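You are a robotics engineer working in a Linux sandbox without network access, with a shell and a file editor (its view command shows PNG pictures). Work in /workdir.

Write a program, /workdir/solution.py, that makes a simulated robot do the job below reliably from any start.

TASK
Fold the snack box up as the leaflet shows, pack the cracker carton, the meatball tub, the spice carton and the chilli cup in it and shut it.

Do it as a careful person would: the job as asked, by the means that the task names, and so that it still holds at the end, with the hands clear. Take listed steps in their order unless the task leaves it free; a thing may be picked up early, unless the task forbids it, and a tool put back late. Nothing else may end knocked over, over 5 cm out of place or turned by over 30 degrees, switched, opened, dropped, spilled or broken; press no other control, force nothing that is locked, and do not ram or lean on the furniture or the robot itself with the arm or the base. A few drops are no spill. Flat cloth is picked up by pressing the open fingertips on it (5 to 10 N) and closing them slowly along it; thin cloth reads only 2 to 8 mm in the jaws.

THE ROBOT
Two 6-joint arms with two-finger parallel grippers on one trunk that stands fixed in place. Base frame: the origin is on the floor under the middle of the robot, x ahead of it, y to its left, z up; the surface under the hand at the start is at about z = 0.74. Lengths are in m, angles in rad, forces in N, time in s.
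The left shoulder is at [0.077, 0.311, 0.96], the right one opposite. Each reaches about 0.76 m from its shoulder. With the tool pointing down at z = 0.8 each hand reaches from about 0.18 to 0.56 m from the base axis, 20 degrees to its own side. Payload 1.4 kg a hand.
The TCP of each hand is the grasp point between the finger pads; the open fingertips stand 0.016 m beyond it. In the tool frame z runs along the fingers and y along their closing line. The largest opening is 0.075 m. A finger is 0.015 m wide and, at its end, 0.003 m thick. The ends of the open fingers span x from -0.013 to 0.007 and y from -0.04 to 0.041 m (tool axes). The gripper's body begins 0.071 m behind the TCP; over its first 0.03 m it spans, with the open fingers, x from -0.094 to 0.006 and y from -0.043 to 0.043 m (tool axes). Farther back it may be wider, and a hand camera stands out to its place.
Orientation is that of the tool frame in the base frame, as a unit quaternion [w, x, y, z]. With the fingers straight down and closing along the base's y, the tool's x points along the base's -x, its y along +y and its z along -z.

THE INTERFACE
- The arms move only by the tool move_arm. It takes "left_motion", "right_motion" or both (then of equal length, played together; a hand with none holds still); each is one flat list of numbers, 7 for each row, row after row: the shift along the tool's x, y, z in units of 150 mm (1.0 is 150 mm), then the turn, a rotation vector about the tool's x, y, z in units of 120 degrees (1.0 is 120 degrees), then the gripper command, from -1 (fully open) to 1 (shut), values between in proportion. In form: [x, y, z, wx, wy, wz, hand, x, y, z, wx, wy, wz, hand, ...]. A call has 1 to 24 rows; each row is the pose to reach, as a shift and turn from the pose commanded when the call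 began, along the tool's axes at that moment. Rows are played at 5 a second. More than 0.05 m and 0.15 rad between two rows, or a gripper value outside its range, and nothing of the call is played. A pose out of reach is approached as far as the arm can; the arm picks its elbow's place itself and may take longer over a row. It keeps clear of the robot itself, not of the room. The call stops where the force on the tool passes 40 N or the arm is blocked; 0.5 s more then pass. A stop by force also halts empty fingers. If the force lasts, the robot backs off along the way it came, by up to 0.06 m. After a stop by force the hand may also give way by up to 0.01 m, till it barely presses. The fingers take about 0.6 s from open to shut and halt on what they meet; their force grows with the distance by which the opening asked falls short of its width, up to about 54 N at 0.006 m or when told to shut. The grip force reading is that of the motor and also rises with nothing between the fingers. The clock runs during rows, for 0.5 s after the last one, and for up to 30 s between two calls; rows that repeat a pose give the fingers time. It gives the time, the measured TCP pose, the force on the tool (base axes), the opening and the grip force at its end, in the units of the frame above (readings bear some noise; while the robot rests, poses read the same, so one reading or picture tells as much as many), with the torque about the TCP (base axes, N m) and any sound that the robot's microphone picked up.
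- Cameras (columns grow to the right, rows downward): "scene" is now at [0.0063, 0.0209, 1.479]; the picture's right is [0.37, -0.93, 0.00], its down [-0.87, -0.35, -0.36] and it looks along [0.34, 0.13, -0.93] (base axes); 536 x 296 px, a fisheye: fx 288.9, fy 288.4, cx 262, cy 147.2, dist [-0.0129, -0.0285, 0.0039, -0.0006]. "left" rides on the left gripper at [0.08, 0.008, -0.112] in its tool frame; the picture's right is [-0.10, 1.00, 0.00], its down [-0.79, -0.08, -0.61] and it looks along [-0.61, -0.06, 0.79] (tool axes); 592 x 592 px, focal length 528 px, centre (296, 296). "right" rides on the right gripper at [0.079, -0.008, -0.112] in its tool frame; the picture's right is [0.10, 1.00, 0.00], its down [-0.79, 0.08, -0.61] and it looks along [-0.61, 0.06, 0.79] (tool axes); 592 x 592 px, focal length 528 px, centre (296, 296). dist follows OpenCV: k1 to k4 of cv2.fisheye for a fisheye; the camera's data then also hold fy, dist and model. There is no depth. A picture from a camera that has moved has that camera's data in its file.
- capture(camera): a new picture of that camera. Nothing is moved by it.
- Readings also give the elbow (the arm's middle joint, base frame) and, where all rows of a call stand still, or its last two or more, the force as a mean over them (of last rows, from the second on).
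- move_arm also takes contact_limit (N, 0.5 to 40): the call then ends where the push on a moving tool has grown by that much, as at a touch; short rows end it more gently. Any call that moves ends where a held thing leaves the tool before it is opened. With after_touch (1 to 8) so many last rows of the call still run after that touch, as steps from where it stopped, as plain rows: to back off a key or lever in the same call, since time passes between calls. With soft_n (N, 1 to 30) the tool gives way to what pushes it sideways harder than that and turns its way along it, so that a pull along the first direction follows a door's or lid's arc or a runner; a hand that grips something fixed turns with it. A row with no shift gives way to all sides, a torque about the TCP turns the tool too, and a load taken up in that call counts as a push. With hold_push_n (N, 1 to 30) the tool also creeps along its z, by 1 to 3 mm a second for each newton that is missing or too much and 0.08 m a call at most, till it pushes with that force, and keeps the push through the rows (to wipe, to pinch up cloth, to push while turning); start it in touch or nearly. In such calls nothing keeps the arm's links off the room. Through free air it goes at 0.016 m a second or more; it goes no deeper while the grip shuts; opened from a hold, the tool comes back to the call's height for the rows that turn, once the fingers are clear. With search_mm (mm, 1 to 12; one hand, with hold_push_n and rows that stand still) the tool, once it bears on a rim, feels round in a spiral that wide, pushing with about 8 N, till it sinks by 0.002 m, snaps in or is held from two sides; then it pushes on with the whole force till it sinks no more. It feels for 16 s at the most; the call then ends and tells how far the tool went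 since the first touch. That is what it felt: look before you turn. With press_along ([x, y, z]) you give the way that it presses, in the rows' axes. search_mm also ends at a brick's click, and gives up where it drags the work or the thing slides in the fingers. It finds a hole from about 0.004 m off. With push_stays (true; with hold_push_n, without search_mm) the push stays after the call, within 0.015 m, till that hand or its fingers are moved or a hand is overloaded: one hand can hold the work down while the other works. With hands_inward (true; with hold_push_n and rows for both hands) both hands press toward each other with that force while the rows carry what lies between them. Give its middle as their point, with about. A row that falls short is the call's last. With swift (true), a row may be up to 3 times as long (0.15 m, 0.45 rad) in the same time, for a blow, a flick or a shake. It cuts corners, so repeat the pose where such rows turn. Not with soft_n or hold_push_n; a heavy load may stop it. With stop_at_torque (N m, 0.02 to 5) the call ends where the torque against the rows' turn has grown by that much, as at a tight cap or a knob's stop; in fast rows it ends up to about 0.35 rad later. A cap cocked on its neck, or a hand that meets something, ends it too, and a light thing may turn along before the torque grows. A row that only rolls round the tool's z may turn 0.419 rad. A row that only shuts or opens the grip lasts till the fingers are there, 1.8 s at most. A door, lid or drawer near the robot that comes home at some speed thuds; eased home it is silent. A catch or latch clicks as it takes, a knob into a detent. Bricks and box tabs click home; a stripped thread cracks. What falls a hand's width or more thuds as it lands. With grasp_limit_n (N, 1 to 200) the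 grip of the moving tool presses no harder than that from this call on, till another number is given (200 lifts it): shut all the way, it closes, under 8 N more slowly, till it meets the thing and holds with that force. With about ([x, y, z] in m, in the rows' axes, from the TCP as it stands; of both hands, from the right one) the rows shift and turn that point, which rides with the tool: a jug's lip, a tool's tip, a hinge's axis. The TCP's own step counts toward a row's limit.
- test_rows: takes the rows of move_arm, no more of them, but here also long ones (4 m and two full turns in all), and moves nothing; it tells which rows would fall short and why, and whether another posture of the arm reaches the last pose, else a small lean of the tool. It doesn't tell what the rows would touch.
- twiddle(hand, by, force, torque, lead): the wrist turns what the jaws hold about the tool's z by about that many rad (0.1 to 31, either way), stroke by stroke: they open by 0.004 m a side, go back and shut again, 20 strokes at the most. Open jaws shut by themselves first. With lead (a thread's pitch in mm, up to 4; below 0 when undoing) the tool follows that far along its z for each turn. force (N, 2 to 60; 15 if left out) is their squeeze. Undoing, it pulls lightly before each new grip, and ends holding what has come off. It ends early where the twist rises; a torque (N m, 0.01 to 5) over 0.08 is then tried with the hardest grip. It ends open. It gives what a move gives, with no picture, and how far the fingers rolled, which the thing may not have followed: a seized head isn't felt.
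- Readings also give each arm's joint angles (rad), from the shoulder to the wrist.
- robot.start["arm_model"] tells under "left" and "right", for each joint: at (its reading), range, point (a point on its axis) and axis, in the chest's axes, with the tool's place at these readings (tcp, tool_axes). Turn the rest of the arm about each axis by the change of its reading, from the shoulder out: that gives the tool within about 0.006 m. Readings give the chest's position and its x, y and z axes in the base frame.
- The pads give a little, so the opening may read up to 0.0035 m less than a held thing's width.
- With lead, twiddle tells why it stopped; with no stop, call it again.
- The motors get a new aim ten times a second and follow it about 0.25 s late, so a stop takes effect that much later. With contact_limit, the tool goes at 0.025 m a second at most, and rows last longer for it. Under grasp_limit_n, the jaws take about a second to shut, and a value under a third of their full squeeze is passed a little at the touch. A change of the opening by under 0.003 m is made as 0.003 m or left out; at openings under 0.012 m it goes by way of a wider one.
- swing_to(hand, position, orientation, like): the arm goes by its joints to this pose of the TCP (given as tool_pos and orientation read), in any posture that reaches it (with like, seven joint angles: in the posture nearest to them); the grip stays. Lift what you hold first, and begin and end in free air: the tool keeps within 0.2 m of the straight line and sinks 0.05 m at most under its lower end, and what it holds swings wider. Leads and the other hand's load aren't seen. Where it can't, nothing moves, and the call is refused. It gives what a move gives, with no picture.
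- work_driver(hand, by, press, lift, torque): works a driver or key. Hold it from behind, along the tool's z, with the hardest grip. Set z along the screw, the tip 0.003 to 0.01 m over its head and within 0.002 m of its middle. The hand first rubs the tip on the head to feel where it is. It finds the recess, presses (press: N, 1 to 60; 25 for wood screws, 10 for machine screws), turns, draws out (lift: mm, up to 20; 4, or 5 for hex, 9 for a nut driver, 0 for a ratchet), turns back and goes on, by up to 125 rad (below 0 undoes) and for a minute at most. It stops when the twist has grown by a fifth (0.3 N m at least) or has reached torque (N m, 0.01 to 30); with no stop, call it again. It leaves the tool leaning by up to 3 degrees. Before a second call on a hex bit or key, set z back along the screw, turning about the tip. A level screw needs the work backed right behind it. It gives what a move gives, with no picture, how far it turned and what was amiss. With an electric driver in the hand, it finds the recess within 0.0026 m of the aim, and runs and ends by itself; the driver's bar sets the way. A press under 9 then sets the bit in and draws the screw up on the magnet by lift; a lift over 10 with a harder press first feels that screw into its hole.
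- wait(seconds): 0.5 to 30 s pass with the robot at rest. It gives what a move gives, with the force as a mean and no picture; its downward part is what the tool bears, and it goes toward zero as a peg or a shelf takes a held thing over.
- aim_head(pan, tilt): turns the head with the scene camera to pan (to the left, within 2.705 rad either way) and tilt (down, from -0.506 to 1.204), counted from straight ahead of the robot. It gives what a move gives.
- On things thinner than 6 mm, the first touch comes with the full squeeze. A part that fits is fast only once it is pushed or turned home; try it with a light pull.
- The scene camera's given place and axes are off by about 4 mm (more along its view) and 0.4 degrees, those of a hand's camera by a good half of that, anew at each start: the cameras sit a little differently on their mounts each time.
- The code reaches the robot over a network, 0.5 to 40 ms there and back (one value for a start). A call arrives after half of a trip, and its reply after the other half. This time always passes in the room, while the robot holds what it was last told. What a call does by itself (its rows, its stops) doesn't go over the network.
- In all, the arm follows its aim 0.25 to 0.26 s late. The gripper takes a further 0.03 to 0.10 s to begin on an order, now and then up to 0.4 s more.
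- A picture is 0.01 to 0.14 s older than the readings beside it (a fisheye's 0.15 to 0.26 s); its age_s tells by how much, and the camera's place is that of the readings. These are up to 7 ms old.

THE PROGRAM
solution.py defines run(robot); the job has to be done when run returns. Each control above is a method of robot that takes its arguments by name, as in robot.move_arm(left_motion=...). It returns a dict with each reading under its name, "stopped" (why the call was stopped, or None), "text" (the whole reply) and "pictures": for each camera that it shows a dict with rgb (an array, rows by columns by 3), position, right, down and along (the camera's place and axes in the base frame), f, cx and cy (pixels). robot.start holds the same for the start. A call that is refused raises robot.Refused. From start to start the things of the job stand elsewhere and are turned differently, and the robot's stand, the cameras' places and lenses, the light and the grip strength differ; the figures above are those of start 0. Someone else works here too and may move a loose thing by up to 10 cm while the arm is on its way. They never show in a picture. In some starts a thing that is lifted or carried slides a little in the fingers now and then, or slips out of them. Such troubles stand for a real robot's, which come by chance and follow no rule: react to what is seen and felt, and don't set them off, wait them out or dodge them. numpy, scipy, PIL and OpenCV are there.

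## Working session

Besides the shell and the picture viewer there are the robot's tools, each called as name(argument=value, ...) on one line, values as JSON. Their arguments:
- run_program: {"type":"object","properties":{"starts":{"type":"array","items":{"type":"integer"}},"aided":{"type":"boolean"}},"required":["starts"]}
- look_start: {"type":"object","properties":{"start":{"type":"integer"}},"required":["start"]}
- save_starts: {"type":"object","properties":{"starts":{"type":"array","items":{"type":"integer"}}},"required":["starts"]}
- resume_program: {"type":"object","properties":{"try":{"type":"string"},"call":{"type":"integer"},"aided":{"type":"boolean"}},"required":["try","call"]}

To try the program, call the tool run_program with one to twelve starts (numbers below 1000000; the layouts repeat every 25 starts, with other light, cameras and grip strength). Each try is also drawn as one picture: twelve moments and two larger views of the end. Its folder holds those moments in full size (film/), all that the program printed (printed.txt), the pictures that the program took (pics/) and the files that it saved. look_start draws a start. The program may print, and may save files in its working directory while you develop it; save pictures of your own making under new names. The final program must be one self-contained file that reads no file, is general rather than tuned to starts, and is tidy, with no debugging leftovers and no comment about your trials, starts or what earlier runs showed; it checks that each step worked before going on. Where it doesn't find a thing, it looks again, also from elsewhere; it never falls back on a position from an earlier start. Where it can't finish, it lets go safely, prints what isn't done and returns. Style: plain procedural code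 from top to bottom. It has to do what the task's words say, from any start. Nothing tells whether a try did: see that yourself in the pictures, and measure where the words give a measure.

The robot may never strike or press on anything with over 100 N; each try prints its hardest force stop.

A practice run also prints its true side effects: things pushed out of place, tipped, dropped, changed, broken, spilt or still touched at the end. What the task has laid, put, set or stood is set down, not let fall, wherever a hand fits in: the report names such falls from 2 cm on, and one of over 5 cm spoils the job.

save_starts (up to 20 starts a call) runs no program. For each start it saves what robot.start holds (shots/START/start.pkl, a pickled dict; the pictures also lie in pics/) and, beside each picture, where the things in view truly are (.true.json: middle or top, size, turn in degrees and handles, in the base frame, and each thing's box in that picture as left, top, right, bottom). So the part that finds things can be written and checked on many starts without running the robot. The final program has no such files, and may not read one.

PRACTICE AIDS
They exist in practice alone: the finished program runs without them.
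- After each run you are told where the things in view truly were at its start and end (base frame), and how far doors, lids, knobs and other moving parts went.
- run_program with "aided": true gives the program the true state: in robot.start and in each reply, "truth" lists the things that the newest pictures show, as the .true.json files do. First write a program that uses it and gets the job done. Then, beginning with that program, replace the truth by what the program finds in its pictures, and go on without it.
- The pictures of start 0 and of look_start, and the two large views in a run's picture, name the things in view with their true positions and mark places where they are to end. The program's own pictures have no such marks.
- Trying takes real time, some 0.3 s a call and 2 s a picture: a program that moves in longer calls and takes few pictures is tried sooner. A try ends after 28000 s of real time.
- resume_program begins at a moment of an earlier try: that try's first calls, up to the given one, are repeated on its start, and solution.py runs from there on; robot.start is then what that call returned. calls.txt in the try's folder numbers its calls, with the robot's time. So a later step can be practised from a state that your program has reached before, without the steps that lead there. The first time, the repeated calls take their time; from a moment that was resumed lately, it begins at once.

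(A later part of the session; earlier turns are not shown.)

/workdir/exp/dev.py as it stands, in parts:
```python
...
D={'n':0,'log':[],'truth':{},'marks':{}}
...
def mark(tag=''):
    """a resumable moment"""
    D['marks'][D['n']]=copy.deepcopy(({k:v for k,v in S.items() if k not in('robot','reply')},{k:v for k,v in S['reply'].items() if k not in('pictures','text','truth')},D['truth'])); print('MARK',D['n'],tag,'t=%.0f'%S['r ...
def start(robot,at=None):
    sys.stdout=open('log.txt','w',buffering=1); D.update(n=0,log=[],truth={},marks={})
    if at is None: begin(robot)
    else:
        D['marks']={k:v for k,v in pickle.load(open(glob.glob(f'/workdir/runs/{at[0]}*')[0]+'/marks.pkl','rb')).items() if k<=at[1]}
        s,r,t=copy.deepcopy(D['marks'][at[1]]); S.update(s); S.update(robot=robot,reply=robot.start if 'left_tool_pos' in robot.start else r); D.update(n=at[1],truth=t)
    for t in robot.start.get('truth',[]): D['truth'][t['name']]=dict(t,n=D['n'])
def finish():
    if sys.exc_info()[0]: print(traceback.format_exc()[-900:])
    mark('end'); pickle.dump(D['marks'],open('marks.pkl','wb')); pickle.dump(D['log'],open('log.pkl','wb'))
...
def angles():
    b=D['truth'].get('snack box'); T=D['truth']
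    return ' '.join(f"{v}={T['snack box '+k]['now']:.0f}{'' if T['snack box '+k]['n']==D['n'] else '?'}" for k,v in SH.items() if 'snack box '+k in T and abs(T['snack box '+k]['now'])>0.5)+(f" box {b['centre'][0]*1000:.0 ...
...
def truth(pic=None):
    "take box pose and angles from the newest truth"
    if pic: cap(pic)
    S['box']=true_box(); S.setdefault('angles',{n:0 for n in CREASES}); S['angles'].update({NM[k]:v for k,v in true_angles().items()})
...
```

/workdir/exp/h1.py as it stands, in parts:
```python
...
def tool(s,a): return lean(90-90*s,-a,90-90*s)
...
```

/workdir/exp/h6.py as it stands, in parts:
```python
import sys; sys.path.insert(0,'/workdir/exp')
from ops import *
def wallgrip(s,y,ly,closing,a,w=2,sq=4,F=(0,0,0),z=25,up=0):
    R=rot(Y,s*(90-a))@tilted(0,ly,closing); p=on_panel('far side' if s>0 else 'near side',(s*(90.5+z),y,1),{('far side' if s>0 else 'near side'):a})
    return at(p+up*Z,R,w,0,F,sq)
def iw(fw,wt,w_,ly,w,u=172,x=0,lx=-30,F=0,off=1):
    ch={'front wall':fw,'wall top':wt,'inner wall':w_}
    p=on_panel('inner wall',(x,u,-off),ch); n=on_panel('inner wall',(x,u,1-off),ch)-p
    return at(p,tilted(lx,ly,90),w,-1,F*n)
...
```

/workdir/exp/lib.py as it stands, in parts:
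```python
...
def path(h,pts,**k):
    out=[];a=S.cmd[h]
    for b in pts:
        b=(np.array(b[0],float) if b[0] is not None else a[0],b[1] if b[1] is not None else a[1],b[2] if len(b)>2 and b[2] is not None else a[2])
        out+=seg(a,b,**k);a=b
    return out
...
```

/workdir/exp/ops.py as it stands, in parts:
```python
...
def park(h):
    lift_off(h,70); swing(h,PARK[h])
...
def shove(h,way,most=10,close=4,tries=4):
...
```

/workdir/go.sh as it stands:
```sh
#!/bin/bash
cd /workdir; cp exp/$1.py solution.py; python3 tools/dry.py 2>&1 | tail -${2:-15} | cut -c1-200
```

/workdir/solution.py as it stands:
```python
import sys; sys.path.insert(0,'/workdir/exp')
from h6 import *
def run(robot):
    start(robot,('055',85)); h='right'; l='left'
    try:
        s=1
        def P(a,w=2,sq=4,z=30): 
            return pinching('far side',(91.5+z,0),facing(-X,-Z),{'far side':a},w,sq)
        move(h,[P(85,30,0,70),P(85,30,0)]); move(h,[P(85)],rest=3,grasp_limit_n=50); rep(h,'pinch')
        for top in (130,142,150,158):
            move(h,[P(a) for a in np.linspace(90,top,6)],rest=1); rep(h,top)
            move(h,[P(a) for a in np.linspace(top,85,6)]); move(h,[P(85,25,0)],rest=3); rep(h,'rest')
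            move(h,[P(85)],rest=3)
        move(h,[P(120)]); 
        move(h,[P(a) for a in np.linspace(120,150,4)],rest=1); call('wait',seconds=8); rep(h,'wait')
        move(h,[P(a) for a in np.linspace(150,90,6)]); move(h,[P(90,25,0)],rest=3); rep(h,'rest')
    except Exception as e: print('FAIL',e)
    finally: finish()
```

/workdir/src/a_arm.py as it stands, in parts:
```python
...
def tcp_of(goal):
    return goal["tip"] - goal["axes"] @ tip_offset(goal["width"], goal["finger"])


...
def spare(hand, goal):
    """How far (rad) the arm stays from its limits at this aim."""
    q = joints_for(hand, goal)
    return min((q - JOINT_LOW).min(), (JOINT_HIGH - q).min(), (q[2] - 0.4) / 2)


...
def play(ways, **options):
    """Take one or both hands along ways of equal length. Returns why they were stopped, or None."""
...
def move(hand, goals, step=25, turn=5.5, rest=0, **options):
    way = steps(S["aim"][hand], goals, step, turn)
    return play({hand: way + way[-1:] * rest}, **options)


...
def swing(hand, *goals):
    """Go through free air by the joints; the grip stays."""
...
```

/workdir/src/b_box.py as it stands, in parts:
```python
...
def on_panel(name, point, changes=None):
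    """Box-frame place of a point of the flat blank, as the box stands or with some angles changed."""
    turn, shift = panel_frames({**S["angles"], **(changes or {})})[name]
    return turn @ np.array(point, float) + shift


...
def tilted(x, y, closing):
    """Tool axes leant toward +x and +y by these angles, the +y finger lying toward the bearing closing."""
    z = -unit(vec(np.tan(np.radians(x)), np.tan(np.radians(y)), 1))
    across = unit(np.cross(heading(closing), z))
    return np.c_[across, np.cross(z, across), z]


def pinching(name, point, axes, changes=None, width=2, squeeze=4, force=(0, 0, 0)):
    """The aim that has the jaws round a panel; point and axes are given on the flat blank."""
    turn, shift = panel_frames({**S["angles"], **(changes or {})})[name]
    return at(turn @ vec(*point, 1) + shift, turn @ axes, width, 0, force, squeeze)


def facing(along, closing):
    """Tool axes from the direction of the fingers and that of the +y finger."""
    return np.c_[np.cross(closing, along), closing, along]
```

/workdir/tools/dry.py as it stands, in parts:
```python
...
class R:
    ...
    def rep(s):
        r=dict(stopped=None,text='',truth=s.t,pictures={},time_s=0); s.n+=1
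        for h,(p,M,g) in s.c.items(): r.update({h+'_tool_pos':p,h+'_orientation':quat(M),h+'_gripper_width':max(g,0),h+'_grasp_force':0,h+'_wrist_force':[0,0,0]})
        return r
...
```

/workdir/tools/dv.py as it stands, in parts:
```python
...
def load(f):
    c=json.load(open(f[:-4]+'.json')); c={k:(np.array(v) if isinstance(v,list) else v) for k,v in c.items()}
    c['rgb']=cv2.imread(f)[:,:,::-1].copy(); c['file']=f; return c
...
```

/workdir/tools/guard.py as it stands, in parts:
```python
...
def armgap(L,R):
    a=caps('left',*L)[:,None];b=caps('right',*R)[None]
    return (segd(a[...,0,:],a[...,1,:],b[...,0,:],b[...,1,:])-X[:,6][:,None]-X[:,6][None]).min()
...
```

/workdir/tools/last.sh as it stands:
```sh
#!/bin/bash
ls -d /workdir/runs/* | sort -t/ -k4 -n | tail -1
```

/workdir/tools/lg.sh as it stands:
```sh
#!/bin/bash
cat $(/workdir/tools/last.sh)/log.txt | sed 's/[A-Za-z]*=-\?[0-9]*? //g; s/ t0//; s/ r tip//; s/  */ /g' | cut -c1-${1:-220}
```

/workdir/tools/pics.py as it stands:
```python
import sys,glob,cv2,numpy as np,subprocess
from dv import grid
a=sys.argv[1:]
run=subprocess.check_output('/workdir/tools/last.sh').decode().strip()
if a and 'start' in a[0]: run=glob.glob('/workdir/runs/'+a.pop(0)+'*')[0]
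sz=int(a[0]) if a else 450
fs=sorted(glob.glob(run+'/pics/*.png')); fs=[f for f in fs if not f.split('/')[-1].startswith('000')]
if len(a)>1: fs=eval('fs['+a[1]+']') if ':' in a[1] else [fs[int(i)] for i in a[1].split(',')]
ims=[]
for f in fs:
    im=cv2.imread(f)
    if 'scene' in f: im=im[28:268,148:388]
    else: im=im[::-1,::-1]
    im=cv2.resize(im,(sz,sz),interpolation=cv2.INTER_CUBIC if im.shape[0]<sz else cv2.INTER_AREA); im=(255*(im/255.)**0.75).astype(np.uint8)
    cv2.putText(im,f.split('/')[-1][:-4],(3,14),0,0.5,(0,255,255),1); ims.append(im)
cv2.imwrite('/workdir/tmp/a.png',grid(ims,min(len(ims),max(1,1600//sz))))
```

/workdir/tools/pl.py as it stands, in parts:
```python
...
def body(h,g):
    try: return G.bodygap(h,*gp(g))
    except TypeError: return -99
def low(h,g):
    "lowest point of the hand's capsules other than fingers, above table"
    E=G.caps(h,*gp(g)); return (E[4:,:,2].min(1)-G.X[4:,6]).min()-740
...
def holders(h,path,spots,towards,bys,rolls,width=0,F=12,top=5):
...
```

```bash
cd /workdir
cat > tmp/p1.py <<'EOF'
import sys; sys.path.insert(0,'/workdir/tools')
from pl import *
def P(s,a,y,lat,cl,r=30,w=2):
    n='far side' if s>0 else 'near side'
    return pinching(n,(s*(91.5+r),y),facing(-s*X*np.cos(np.radians(lat))+Y*np.sin(np.radians(lat)),cl*Z),{n:a},w)
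for s,bxs in((1,(345,365,385)),(-1,(385,405,425))):
  for bx in bxs:
    S['box']=(vec(bx,-235,740),0)
    for y,lat in((-50,0),(0,20),(50,20),(50,35),(0,35)):
      for cl in(1,-1):
        sp=[spare('right',P(s,a,y,lat,cl)) for a in(65,72,80,90,135,148)]
        b=[body('right',P(s,a,y,lat,cl,w=30)) for a in(65,72,148)]
        if min(sp[1:])>-0.05: print(s,bx,y,lat,cl,np.round(sp,2).tolist(),np.round(b),round(low('right',P(s,148,y,lat,cl))) if sp[-1]>0 else '')
EOF
python3 tmp/p1.py
```

```text
1 345 -50 0 1 [0.06, 0.29, 0.53, 0.64, 0.31, 0.0] [262. 246.   0.] 3
1 345 0 20 -1 [0.14, 0.36, 0.58, 0.6, 0.39, 0.07] [253. 237.  15.] -5
1 345 50 20 1 [0.1, 0.35, 0.55, 0.7, 0.33, -0.02] [260. 244.  -1.] 
1 345 50 20 -1 [0.19, 0.41, 0.46, 0.46, 0.37, -0.03] [253. 237.  14.] 
1 345 50 35 -1 [0.26, 0.46, 0.56, 0.57, 0.49, 0.13] [244. 230.  41.] -16
1 345 0 35 -1 [0.16, 0.35, 0.56, 0.68, 0.56, 0.34] [244. 230.  46.] -16
1 365 -50 0 1 [-0.07, 0.21, 0.47, 0.64, 0.39, 0.1] [282. 266.  18.] 3
1 365 -50 0 -1 [-0.06, 0.22, 0.48, 0.56, 0.37, 0.05] [279. 264.  14.] 5
1 365 0 20 1 [-0.04, 0.24, 0.5, 0.61, 0.36, 0.01] [280. 264.  13.] 0
1 365 0 20 -1 [0.04, 0.28, 0.52, 0.59, 0.47, 0.16] [273. 257.  35.] -5
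1 365 50 20 1 [-0.04, 0.26, 0.48, 0.64, 0.41, 0.07] [280. 264.  17.] 0
1 365 50 20 -1 [0.09, 0.33, 0.46, 0.46, 0.45, 0.07] [273. 257.  34.] -5
1 365 50 35 1 [0.07, 0.33, 0.52, 0.63, 0.39, -0.01] [275. 261.  20.] 
1 365 50 35 -1 [0.17, 0.38, 0.54, 0.57, 0.57, 0.21] [264. 250.  61.] -16
1 365 0 35 1 [-0.01, 0.25, 0.48, 0.48, 0.39, 0.06] [275. 261.  20.] -5
1 365 0 35 -1 [0.06, 0.28, 0.5, 0.62, 0.64, 0.4] [264. 250.  65.] -16
1 385 -50 0 1 [-0.31, 0.1, 0.4, 0.59, 0.47, 0.19] [-99. 286.  37.] 3
1 385 -50 0 -1 [-0.31, 0.12, 0.41, 0.56, 0.45, 0.15] [-99. 284.  33.] 5
1 385 0 20 1 [-0.29, 0.14, 0.43, 0.6, 0.44, 0.11] [-99. 284.  32.] 0
1 385 0 20 -1 [-0.13, 0.18, 0.44, 0.59, 0.55, 0.24] [293. 277.  54.] -5
1 385 50 20 1 [-0.25, 0.15, 0.41, 0.58, 0.49, 0.16] [-99. 284.  35.] 0
1 385 50 20 -1 [-0.06, 0.24, 0.46, 0.46, 0.46, 0.17] [293. 277.  53.] -5
1 385 50 35 1 [-0.13, 0.23, 0.45, 0.61, 0.47, 0.09] [295. 281.  39.] -5
1 385 50 35 -1 [0.05, 0.3, 0.47, 0.56, 0.56, 0.29] [284. 270.  81.] -16
1 385 0 35 1 [-0.25, 0.15, 0.43, 0.48, 0.47, 0.15] [295. 281.  39.] -5
1 385 0 35 -1 [-0.08, 0.19, 0.43, 0.57, 0.72, 0.46] [284. 270.  85.] -16
-1 385 50 35 1 [0.17, 0.27, 0.39, 0.55, 0.3, 0.04] [ 22.  29. 134.] -12
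-1 385 0 35 1 [0.29, 0.38, 0.49, 0.64, 0.22, -0.02] [ 22.  29. 134.] 
-1 405 50 35 1 [0.24, 0.35, 0.47, 0.61, 0.23, -0.04] [ 42.  49. 153.] 
```

```bash
cd /workdir; cat > exp/h7.py <<'EOF'
import sys; sys.path.insert(0,'/workdir/exp')
from h6 import *
def run(robot):
    start(robot,('061',202)); h='right'; l='left'
    try:
        G=lambda a,**k:wallgrip(1,-50,-22,0,a,**k)
        move(h,[G(88,F=(0,0,-16))],step=10); rep(h,'up')
        def sig(s,ly,w,F,u=172): 
            wt=min(90,0.85*s); return iw(90,wt,s-wt,ly,w,u,F=F,off=1.5)
        move(l,[sig(15,28,0,2,174)]); rep(l,'',-1)
        for P in ([(28,28,5,3),(45,22,25,3)],[(60,16,45,5),(75,10,55,5)],[(90,5,55,6)]):
            m=shove(l,[sig(*p) for p in P],most=12)
        for k in range(2):
            for F in (3,1,0): move(l,[sig(88,5,55,F)]); rep(l,F,-1)
            shove(l,[sig(95,3,55,4)],most=8)
        for P in ([(105,0,50,4)],[(118,0,47,5)]):
            m=shove(l,[sig(*p) for p in P],most=10)
            if m>14: raise Exception('stuck')
        R=tilted(-30,0,90)
        for z,w,F in((28,36,6),(22,27,4),(17,18,3),(15,9,2)):
            move(l,[at([0,83,z],R,w,1,(0,0,-F))],step=5,rest=1,grasp_limit_n=40); rep(l,w,1); cap('left')
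        move(l,[at([0,83,15],R,9,1,(0,0,-2),9)],rest=3); rep(l,w,1); cap('left')
        mark('rolled')
        move(l,[at([0,92,15],R,30,1)],rest=2); rep(l,'open',1); cap('left'); move(l,[at([0,92,80],R,30,1)]); cap('left'); print(angles()); 
        move(h,[G(88,w=30,sq=0)],rest=2); move(h,[G(88,w=30,sq=0,up=50)]); truth('scene'); print(angles()); mark('free')
    except Exception as e: print('FAIL',e)
    finally: finish()
EOF
./go.sh h7 12
```

```text
(no output)
```

resume_program(try="061_start4", call=202, aided=true)

```text
start 4: the program ran to its end; ended at 315 s after 41 calls; force stops 0; side effects: none; picture: runs/064_start4/film.png
truly, at the start (base frame, m): snack box middle [0.392, -0.187, 0.741], turned -180.0 degrees; cracker carton middle [0.344, 0.103, 0.761], turned 144.0 degrees; snack box inside top [0.392, -0.189, 0.743], turned -180.0 degrees; meatball tub middle [0.513, 0.233, 0.762], turned 144.0 degrees; spice carton middle [0.437, 0.128, 0.76], turned 144.0 degrees; chilli cup middle [0.414, 0.225, 0.761], turned 144.0 degrees; snack box right front ear middle [0.275, -0.08, 0.741], turned to -0.0 degrees (shut 90.0, open 0.0); snack box right side middle [0.275, -0.187, 0.741], turned to 0.0 degrees (shut 90.0, open 0.0); goods board middle [0.426, 0.173, 0.746], turned 144.0 degrees; snack box front wall middle [0.391, -0.081, 0.741], turned to -0.0 degrees (shut 90.0, open 0.0); snack box wall top middle [0.391, -0.053, 0.741], turned to -0.0 degrees (shut 90.0, open 0.0); snack box inner wall middle [0.391, -0.025, 0.741], turned to -0.0 degrees (shut 90.0, open 0.0); snack box right back ear middle [0.276, -0.293, 0.741], turned to 0.0 degrees (shut 90.0, open 0.0); snack box back wall middle [0.392, -0.293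, 0.741], turned to -0.0 degrees (shut 90.0, open 0.0); snack box left front ear middle [0.507, -0.079, 0.741], turned to -0.0 degrees (shut 90.0, open 0.0); snack box left side middle [0.508, -0.186, 0.741], turned to 0.0 degrees (shut 90.0, open 0.0)
truly, at the end (base frame, m): snack box middle [0.376, -0.237, 0.742], turned -180.0 degrees; snack box inside top [0.376, -0.239, 0.743], turned -180.0 degrees; meatball tub middle [0.513, 0.233, 0.762], turned 144.0 degrees; chilli cup middle [0.414, 0.225, 0.761], turned 144.0 degrees; snack box inner wall middle [0.375, -0.145, 0.802], turned to 35.3 degrees (shut 90.0, open 0.0); snack box wall top middle [0.375, -0.126, 0.783], turned to 51.8 degrees (shut 90.0, open 0.0); snack box front wall middle [0.375, -0.14, 0.761], turned to 51.6 degrees (shut 90.0, open 0.0); snack box left side middle [0.474, -0.237, 0.765], turned to 75.4 degrees (shut 90.0, open 0.0); snack box left back ear middle [0.474, -0.342, 0.765], turned to -0.6 degrees (shut 90.0, open 0.0); snack box right side middle [0.277, -0.238, 0.765], turned to 72.7 degrees (shut 90.0, open 0.0); snack box back wall middle [0.376, -0.343, 0.741], turned to -0.0 degrees (shut 90.0, open 0.0); snack box left lid wing middle [0.483, -0.447, 0.742], turned to 0.9 degrees (shut 90.0, open 0.0); snack box lid middle [0.377, -0.444, 0.741], turned to 0.0 degrees (shut 90.0, open 0.0); snack box leaflet middle [0.697, -0.283, 0.873], turned -101.0 degrees; snack box right lid wing middle [0.271, -0.448, 0.742], turned to 0.1 degrees (shut 90.0, open 0.0); snack box lid flap middle [0.377, -0.541, 0.742], turned to 0.1 degrees (shut 90.0, open 0.0)
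truly, parts that move: snack box right front ear turns from 90 (shut) to 0 (open) degrees: -0 at the start, -0 to 89.4 on the way, 78.3 at the end; snack box right side turns from 90 (shut) to 0 (open) degrees: 0 at the start, 0 to 91.7 on the way, 72.7 at the end; snack box front wall turns from 90 (shut) to 0 (open) degrees: -0 at the start, -0 to 90.6 on the way, 51.6 at the end; snack box wall top turns from 90 (shut) to 0 (open) degrees: -0 at the start, -0 to 91 on the way, 51.8 at the end; snack box inner wall turns from 90 (shut) to 0 (open) degrees: -0 at the start, -0 to 69.8 on the way, 35.3 at the end; snack box right back ear turns from 90 (shut) to 0 (open) degrees: 0 at the start, 0 to 0 on the way, 0 at the end; snack box back wall turns from 90 (shut) to 0 (open) degrees: -0 at the start, -0 to -0 on the way, -0 at the end; snack box left front ear turns from 90 (shut) to 0 (open) degrees: -0 at the start, -0 to -0 on the way, -0 at the end
```

```bash
cd /workdir; tools/lg.sh; cd tools; python3 pics.py 390
```

```text
203 up [ 91.3 -54.3 21.4] F [ -0.1 0.5 -15.5] w 2.1 51.1 | Sn=67 Sf=88 Ebf=-1 FW=89 WT=7 IW=4 Wf=1 box 379 -237 0 y2
204 l tip [-2.7 75.5 87.7] F [-0.1 -1.8 0.3] w 0.0 33.0 | Sn=67 Sf=88 Ebf=-1 FW=89 WT=6 IW=4 Wf=1 box 379 -237 0 y2
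206 need 3.9 miss 3.3 l tip [-4.5 57.8 83.2] F [ 1.2 -3.4 -3.5] w 24.6 0.0 | Sn=67 Sf=88 Ebf=-1 FW=91 WT=22 IW=13 Wf=1 box 378 -238 0 y2
208 need 5.4 miss 2.0 l tip [-4.9 43.7 66.2] F [ 0.9 -1.8 -5.6] w 55.4 0.0 | Sn=74 Sf=88 Ebf=-1 FW=91 WT=57 IW=14 Wf=1 box 378 -238 0 y2
210 need 7.3 miss 1.6 l tip [-3.7 42.9 55.8] F [ 1. -0.5 -7.6] w 55.5 0.0 | Sn=84 Sf=88 Ebf=-1 FW=91 WT=72 IW=14 Wf=1 box 378 -238 0 y2
211 3 l tip [-3.1 42.2 57.2] F [ 1.3 -0.9 -4.2] w 55.4 0.1 | Sn=84 Sf=88 Ebf=-1 FW=90 WT=73 IW=11 Wf=1 box 378 -238 0 y2
212 1 l tip [-2.3 42.1 58.1] F [ 1.1 -1. -2.4] w 55.4 0.1 | Sn=84 Sf=88 Ebf=-1 FW=91 WT=73 IW=11 Wf=1 box 378 -238 0 y2
213 0 l tip [-2.5 41.9 58.8] F [ 1. -1. -1.5] w 55.4 0.1 | Sn=84 Sf=88 Ebf=-1 FW=90 WT=73 IW=11 Wf=1 box 378 -238 0 y2
215 need 5.6 miss 2.1 l tip [-4.4 41.7 52.9] F [ 0.8 0.1 -5.7] w 55.5 0.0 | Sn=88 Sf=89 Ebf=-1 FW=90 WT=79 IW=11 Wf=1 box 378 -238 0 y2
216 3 l tip [-2.2 42.1 54.3] F [ 0.8 -0.7 -3.7] w 55.4 0.1 | Sn=88 Sf=89 Ebf=-1 FW=90 WT=80 IW=11 Wf=1 box 378 -238 0 y2
217 1 l tip [-1.4 42.2 56.3] F [ 0.8 -0.9 -2.1] w 55.4 0.2 | Sn=87 Sf=89 Ebf=-1 FW=90 WT=79 IW=9 Wf=1 box 378 -238 0 y2
218 0 l tip [-1.2 41.7 58.7] F [ 0.6 -0.6 -0.9] w 55.4 0.0 | Sn=86 Sf=89 Ebf=-1 FW=90 WT=77 IW=8 Wf=1 box 378 -238 0 y2
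220 need 5.4 miss 1.2 l tip [-2.9 42. 52. ] F [ 0.6 0.3 -5.3] w 55.5 0.6 | Sn=89 Sf=89 Ebf=-1 FW=90 WT=82 IW=11 Wf=1 box 378 -238 0 y2
222 need 5.7 miss 2.6 l tip [-2.2 43.6 47.2] F [ 0.7 0.6 -6. ] w 50.5 0.8 | Sn=92 Sf=89 Ebf=-1 FW=90 WT=88 IW=12 Wf=1 box 378 -238 0 y2
226 need 10.0 miss 5.4 l tip [-3.7 46.4 44.1] F [ 1.5 3.3 -10.6] w 47.9 1.1 | Sn=92 Sf=89 Ebf=-1 FW=90 WT=88 IW=14 Wf=1 box 378 -238 0 y2
227 36 l tip [-2.9 79.2 45.3] F [ 3. -1. -10.7] w 36.2 1.5 | Sn=92 Sf=89 Ebf=-1 FW=90 WT=88 IW=14 Wf=1 box 378 -238 0 y2
229 27 l tip [-1.6 79. 45.7] F [ 3.1 -1. -9.3] w 30.4 18.1 | Sn=92 Sf=89 Ebf=-1 FW=90 WT=85 IW=19 Wf=1 box 378 -238 0 y2
231 18 l tip [-1.5 79.3 45.9] F [ 3.7 -1.6 -10. ] w 22.5 21.0 | Sn=92 Sf=89 Ebf=-1 FW=90 WT=74 IW=42 Wf=1 box 378 -238 0 y2
233 9 l tip [-0.5 79.4 42.2] F [ 3.4 -1.9 -9.2] w 12.2 21.2 | Sn=89 Sf=89 Ebf=-1 FW=90 WT=91 IW=68 Wf=1 box 378 -238 0 y2
235 9 l tip [-0.8 78.9 41.8] F [ 3.3 -1.9 -9.2] w 11.5 51.9 | Sn=89 Sf=89 Ebf=-1 FW=90 WT=90 IW=70 Wf=1 box 378 -238 0 y2
MARK 236 rolled t=310
237 open l tip [ 2.2 81.7 26.1] F [ 0.6 0.3 -2.6] w 29.5 0.4 | Sn=89 Sf=89 Ebf=-1 FW=88 WT=85 IW=60 Wf=1 box 378 -238 0 y2
Sn=74 Sf=88 Ebf=-1 FW=58 WT=55 IW=37 Wf=1 box 378 -237 0 y2
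Sn=73 Sf=75 Ebf=-1 FW=52 WT=52 IW=35 Wf=1 box 376 -237 1 y0
MARK 243 free t=315
MARK 243 end t=315
```

```bash
cd /workdir; python3 - <<'EOF'
import pickle
for r in('062','064'):
  L=pickle.load(open(f'runs/{r}_start4/log.pkl','rb'))
  print([(e['n'],e['truth']['snack box right front ear']['now']) for e in L if e['truth']['snack box right front ear']['n']==e['n']])
  print([(e['n'],e['truth']['snack box left front ear']['now']) for e in L if e['truth']['snack box left front ear']['n']==e['n']])
print(L[-1]['truth']['snack box right front ear']); print(L[-1].keys())
EOF
grep -c . runs/064_start4/calls.txt; ls runs/064_start4/pics; cat runs/064_start4/printed.txt | tail -5
```

```text
[(203, 90.0), (204, 92.3), (205, 94.5), (206, 95.1), (207, 95.2), (208, 95.3), (209, 100.5), (210, 102.3), (211, 111.1), (212, 111.2), (213, 115.6), (214, 117.6), (215, 119.4), (216, 122.4), (217, 122.4), (218, 122.7), (219, 121.9), (220, 122.1), (221, 122.1), (222, 121.4), (223, 121.4), (224, 121.3), (225, 121.3), (226, 120.0), (227, 120.0), (228, 111.4), (229, 111.4), (230, 107.7), (231, 107.7), (232, 98.1), (233, 98.1), (234, 83.1), (235, 83.1), (236, 81.8), (237, 81.3)]
[]
[(238, 89.4), (239, 78.3)]
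[]
{'name': 'snack box right front ear', 'centre': [0.305, -0.155, 0.773], 'handles': [[0.328, -0.15, 0.775]], 'moves': 'turns', 'axis': [0.27, 0.01, -0.96], 'pivot': [0.278, -0.162, 0.766], 'now': 78.3, 'shut_open': [90.0, 0.0], 'n': 239}
dict_keys(['stopped', 'taken', 'n', 'name', 'truth', 'args', 'sent0'])
243
249_left.json
249_left.png
276_left.json
276_left.png
278_left.json
278_left.png
280_left.json
280_left.png
282_left.json
282_left.png
284_left.json
284_left.png
286_left.json
286_left.png
289_left.json
289_left.png
292_scene.json
292_scene.png
```

View /workdir/runs/064_start4/film.png

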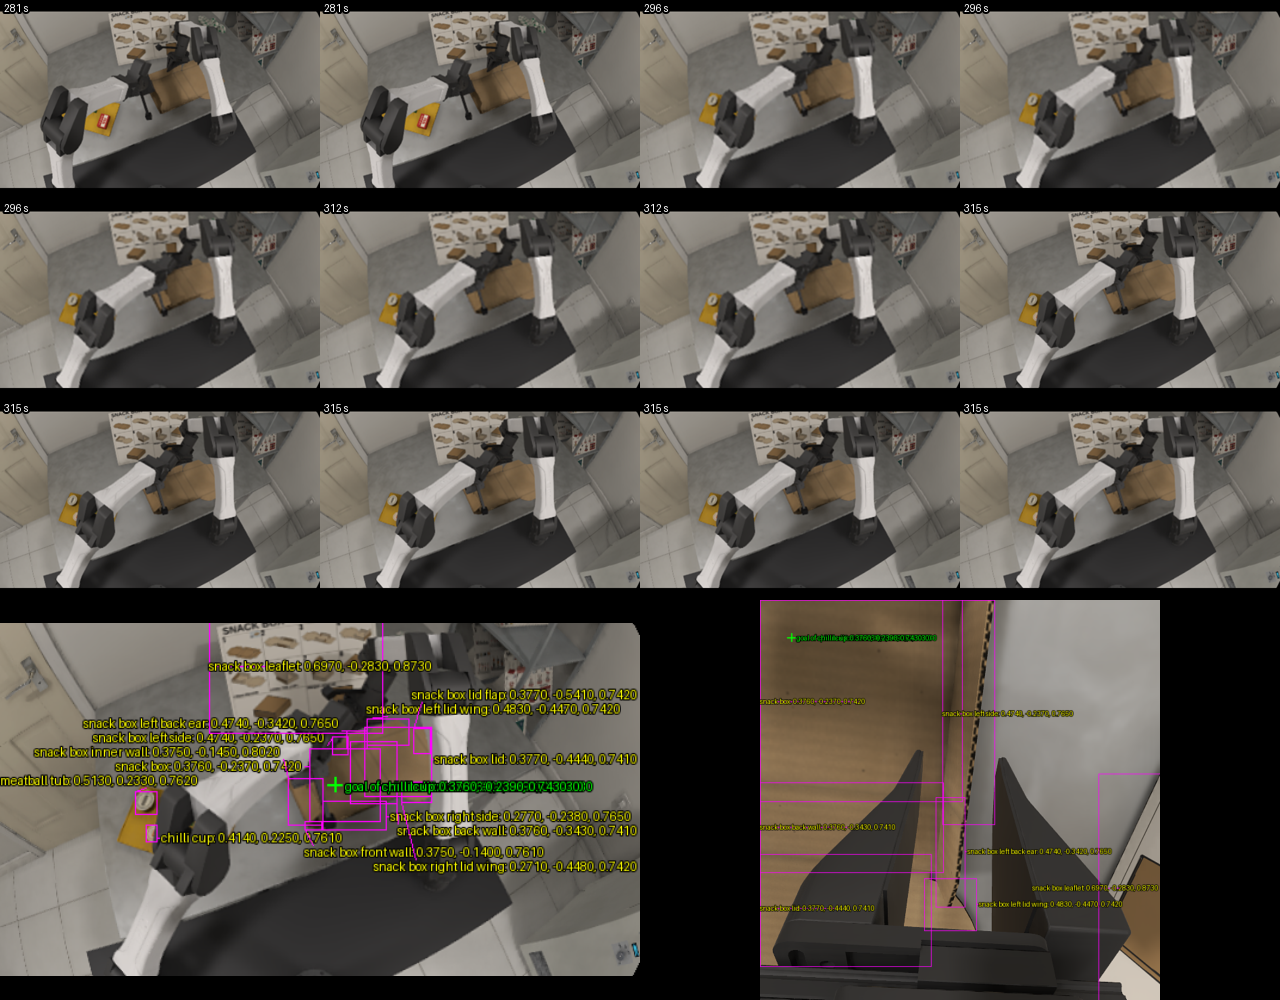

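```bash
cd /workdir; cat > exp/h9.py <<'EOF'
import sys; sys.path.insert(0,'/workdir/exp')
from h3 import *
def raise_side(h,s,y=-55,a0=68,deep=15,F=16,top=132):
    name='far side' if s>0 else 'near side'; phi=S['angles'][name]
    T=lambda a:tool(s,a-90); up=lambda a:-T(a)[:,2]
    edge=lambda p:on_panel(name,(s*140.4,y,0),{name:p})
    W=lambda p:deep*np.tan(np.radians(a0-p))+2/np.cos(np.radians(a0-p))
    g=lambda p,w,sq=0,out=0,lift=0,f=0:at(edge(p)-(deep-lift)*up(a0)+out*s*T(a0)[:,1],T(a0),w,s,(0,0,-f),sq)
    swing(h,g(phi,45,0,8,45)); move(h,[g(phi,45,0,8,25),g(phi,45,0,8),g(phi,W(phi)+8,0,1)],step=10,rest=1,grasp_limit_n=50); rep(h,'set',s)
    for ps in np.array_split(np.linspace(phi,a0,9),3):
        play({h:[g(p,W(p),3,f=1.5) for p in ps]}); rep(h,'%.0f'%ps[-1],s)
    P=lambda a,w=2,sq=5,f=(0,0,-2),t=None:at(on_panel(name,(s*(140.4-deep),y,0),{name:a}),T(t or a),w,s,f,sq)
    move(h,[P(a0)],rest=1); rep(h,'shut',s)
    move(h,[P(a) for a in np.linspace(a0,top,7)[1:]]); rep(h,'top',s)
    push=lambda n,d:n*vec(-s*np.sin(np.radians(d)),0,-np.cos(np.radians(d)))
    move(h,[P(top,2,5,push(7,30)),P(top+2,22,0,push(10,30))]); rep(h,'open',s)
    move(h,[P(top+5,25,0,push(11,27),105)]); rep(h,'upright',s)
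    move(h,[P(146,25,0,push(F,20),100)],rest=1); rep(h,'press',s)
    move(h,[P(135,25,0,push(5,25),100),P(115,30,0,(0,0,0),95),P(85,35,0,(0,0,0),90)],step=8); rep(h,'back',s)
    move(h,[at([s*108,y,70],T(90),35,s)]); print('rest',angles())
def run(robot):
    start(robot,('058',102)); h='right'
    try:
        raise_side(h,-1); park('left'); truth('scene'); mark('near up')
    except Exception as e: print('FAIL',e)
    finally: finish()
EOF
./go.sh h9 12
```

```text
(no output)
```

resume_program(try="058_start4", call=102, aided=true)

```text
start 4: the program ran to its end; ended at 165 s after 17 calls; force stops 1, the hardest at 40 N; side effects: none; picture: runs/065_start4/film.png
truly, at the start (base frame, m): snack box middle [0.392, -0.187, 0.741], turned -180.0 degrees; cracker carton middle [0.344, 0.103, 0.761], turned 144.0 degrees; snack box inside top [0.392, -0.189, 0.743], turned -180.0 degrees; meatball tub middle [0.513, 0.233, 0.762], turned 144.0 degrees; spice carton middle [0.437, 0.128, 0.76], turned 144.0 degrees; chilli cup middle [0.414, 0.225, 0.761], turned 144.0 degrees; snack box right front ear middle [0.275, -0.08, 0.741], turned to -0.0 degrees (shut 90.0, open 0.0); snack box right side middle [0.275, -0.187, 0.741], turned to 0.0 degrees (shut 90.0, open 0.0); goods board middle [0.426, 0.173, 0.746], turned 144.0 degrees; snack box front wall middle [0.391, -0.081, 0.741], turned to -0.0 degrees (shut 90.0, open 0.0); snack box wall top middle [0.391, -0.053, 0.741], turned to -0.0 degrees (shut 90.0, open 0.0); snack box inner wall middle [0.391, -0.025, 0.741], turned to -0.0 degrees (shut 90.0, open 0.0); snack box right back ear middle [0.276, -0.293, 0.741], turned to 0.0 degrees (shut 90.0, open 0.0); snack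 box back wall middle [0.392, -0.293, 0.741], turned to -0.0 degrees (shut 90.0, open 0.0); snack box left front ear middle [0.507, -0.079, 0.741], turned to -0.0 degrees (shut 90.0, open 0.0); snack box left side middle [0.508, -0.186, 0.741], turned to 0.0 degrees (shut 90.0, open 0.0)
truly, at the end (base frame, m): snack box middle [0.435, -0.233, 0.742], turned -179.0 degrees; cracker carton middle [0.344, 0.103, 0.761], turned 144.0 degrees; snack box inside top [0.435, -0.235, 0.743], turned -179.0 degrees; meatball tub middle [0.513, 0.233, 0.762], turned 144.0 degrees; spice carton middle [0.437, 0.128, 0.76], turned 144.0 degrees; chilli cup middle [0.414, 0.225, 0.761], turned 144.0 degrees; snack box right back ear middle [0.34, -0.341, 0.765], turned to -0.0 degrees (shut 90.0, open 0.0); snack box right side middle [0.338, -0.235, 0.766], turned to 77.7 degrees (shut 90.0, open 0.0); snack box back wall middle [0.437, -0.34, 0.742], turned to -0.0 degrees (shut 90.0, open 0.0); snack box right front ear middle [0.337, -0.127, 0.765], turned to -0.1 degrees (shut 90.0, open 0.0); snack box right lid wing middle [0.333, -0.445, 0.742], turned to 0.1 degrees (shut 90.0, open 0.0); snack box lid middle [0.439, -0.441, 0.741], turned to 0.0 degrees (shut 90.0, open 0.0); snack box front wall middle [0.433, -0.127, 0.742], turned to -0.0 degrees (shut 90.0, open 0.0); snack box left back ear middle [0.535, -0.337, 0.765], turned to -1.0 degrees (shut 90.0, open 0.0); snack box left side middle [0.533, -0.232, 0.765], turned to 75.1 degrees (shut 90.0, open 0.0); snack box wall top middle [0.433, -0.099, 0.742], turned to 0.1 degrees (shut 90.0, open 0.0)
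truly, parts that move: snack box right front ear turns from 90 (shut) to 0 (open) degrees: -0 at the start, -9.6 to 1.1 on the way, -0.1 at the end; snack box right side turns from 90 (shut) to 0 (open) degrees: 0 at the start, 0 to 141.7 on the way, 77.7 at the end; snack box front wall turns from 90 (shut) to 0 (open) degrees: -0 at the start, -0 to 1 on the way, -0 at the end; snack box wall top turns from 90 (shut) to 0 (open) degrees: -0 at the start, -0 to 0.1 on the way, 0.1 at the end; snack box inner wall turns from 90 (shut) to 0 (open) degrees: -0 at the start, -0 to -0 on the way, -0 at the end; snack box right back ear turns from 90 (shut) to 0 (open) degrees: 0 at the start, -9.7 to 2.8 on the way, -0 at the end; snack box back wall turns from 90 (shut) to 0 (open) degrees: -0 at the start, -2.3 to 0.3 on the way, -0 at the end; snack box left front ear turns from 90 (shut) to 0 (open) degrees: -0 at the start, -1 to -0 on the way, -1 at the end
```

```bash
cd /workdir; tools/lg.sh
```

```text
104 set [-134.5 -55.5 2.4] F [-1.8 -0.8 3.8] w 26.6 0.0 | Sn=23 Sf=75 Efn=1 Eff=-1 FW=1 box 418 -235 0 y1
105 34 [-123.4 -55.2 17.3] F [ 4.7 1.8 -10.9] w 10.3 20.9 | Sn=39 Sf=75 Efn=1 Eff=-1 FW=1 box 419 -235 0 y1
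106 51 [-115.1 -55.2 26.1] F [ 0.8 0.4 -3.2] w 5.8 15.3 | Sn=53 Sf=75 Efn=1 Eff=-1 FW=1 box 419 -235 0 y1
107 68 [-105.6 -55. 31.6] F [ 0.1 -0.1 -1.6] w 2.2 51.8 | Sn=67 Sf=75 Efn=1 Eff=-1 FW=1 box 419 -235 0 y1
108 shut [-105.7 -55. 32.1] F [ 0.6 0.1 -3.2] w 2.2 51.7 | Sn=67 Sf=75 Efn=1 Eff=-1 FW=1 box 419 -235 1 y1
109 top [-66.7 -57.2 33.5] F [-1.4 0.8 -4.1] w 2.2 52.5 | Sn=128 Sf=75 Eff=-1 box 421 -236 4 y2 t2
 >> 110 stopped in row 3 (left hand): the force on the tool passed its limit at 40 N (the readings are from after the stop) (hand on the other arm); the commanded pose 
110 open [-80.4 -56.3 43.1] F [0. 0. 0.] w 22.6 1.1 | Sn=96 Sf=75 Efn=-1 Eff=-1 Ebn=-1 box 431 -234 0 y2
111 upright [-51.7 -58.6 20.9] F [ 3.4 0.2 -4.4] w 26.2 3.9 | Sn=139 Sf=75 Efn=-4 Eff=-1 Ebn=-4 Ebf=-1 box 432 -234 0 y2
112 press [-50.5 -58.7 19. ] F [ 4.2 0.3 -10.2] w 26.4 3.4 | Sn=142 Sf=75 Efn=-10 Eff=-1 Ebn=-10 Ebf=-1 box 433 -234 0 y2
113 back [-83.6 -55.4 23.6] F [-5.7 -2.1 19.5] w 35.8 0.0 | Sn=78 Sf=75 Eff=-1 box 435 -233 1 y1
rest Sn=78 Sf=75 Eff=-1 box 435 -233 1 y1
MARK 118 near up t=165
MARK 118 end t=165
```

```bash
cd /workdir; cat >> exp/dev.py <<'EOF'
if os.environ.get('DRY'):
    import guard as _G
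    _play=play
    def play(ways,**o):
        gp=lambda g:(tcp_of(g)/1000,g['axes'],g['width']/1000); worst=99
        for i in range(len(next(iter(ways.values())))):
            g={h:ways[h][i] if h in ways else S['aim'][h] for h in HANDS}
            try: worst=min(worst,_G.armgap(gp(g['left']),gp(g['right'])))
            except TypeError: pass
        if worst<20: print('call',D['n']+1,[f'{f.name}:{f.lineno}' for f in traceback.extract_stack()[-4:-1]],'true gap %.0f'%worst,file=sys.stderr)
        return _play(ways,**o)
EOF
sed -i 's/python3 tools\/dry.py/DRY=1 python3 tools\/dry.py/' go.sh; ./go.sh h9 12
cat > tmp/p1.py <<'EOF'
import sys; sys.path.insert(0,'/workdir/tools')
from pl import *
from h1 import tool
for s,bx in((-1,415),(1,365)):
    S['box']=(vec(bx,-235,740),0); n='far side' if s>0 else 'near side'
    path=[at(on_panel(n,(s*125,-62,0),{n:a}),tool(s,a-90),25,s) for a in(68,90,110,132)]+[at([s*95,-104,3],tool(s,a),50,-s) for a in(0,25,50)]
    print([round(spare('right',g),2) for g in path],[round(body('right',g)) for g in path])
    holders('left',path,[(x,y) for x in(-40,0,40,70) for y in(50,72,95)],(90,105,120,135),(25,33,42),(-90,0,90),top=8)
EOF
python3 tmp/p1.py
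```

```text
call 109 ['run:24', 'raise_side:14', 'move:263'] true gap 7
call 110 ['run:24', 'raise_side:16', 'move:263'] true gap 1
call 111 ['run:24', 'raise_side:17', 'move:263'] true gap 6
[np.float64(0.3), np.float64(0.64), np.float64(0.54), np.float64(0.03), np.float64(0.61), np.float64(0.59), np.float64(0.02)] [49, 97, 150, 165, 56, 111, 103]
(58, (-40, 95), 120, 25, 0, 58, np.float64(0.54), 62)
(55, (-40, 95), 90, 33, 0, 66, np.float64(0.45), 45)
(55, (-40, 95), 105, 25, 0, 55, np.float64(0.47), 62)
(55, (-40, 95), 105, 33, 0, 66, np.float64(0.56), 45)
(55, (0, 95), 90, 33, 0, 58, np.float64(0.32), 45)
(55, (0, 95), 105, 33, 0, 57, np.float64(0.46), 45)
(55, (0, 95), 120, 33, 0, 57, np.float64(0.55), 45)
(55, (0, 95), 135, 33, 0, 57, np.float64(0.46), 45)
[np.float64(0.1), np.float64(0.59), np.float64(0.61), np.float64(0.38), np.float64(0.56), np.float64(0.7), np.float64(0.53)] [266, 206, 164, 73, 246, 191, 88]
(57, (40, 95), 120, 25, 0, 57, np.float64(0.46), 62)
(57, (70, 95), 120, 25, 0, 57, np.float64(0.38), 62)
(56, (40, 95), 105, 25, 0, 56, np.float64(0.38), 62)
(55, (0, 95), 90, 33, 0, 58, np.float64(0.48), 45)
(55, (0, 95), 105, 33, 0, 59, np.float64(0.59), 45)
(55, (40, 95), 90, 33, 0, 66, np.float64(0.36), 45)
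(55, (40, 95), 105, 33, 0, 67, np.float64(0.49), 45)
(55, (40, 95), 120, 33, 0, 68, np.float64(0.57), 45)
```

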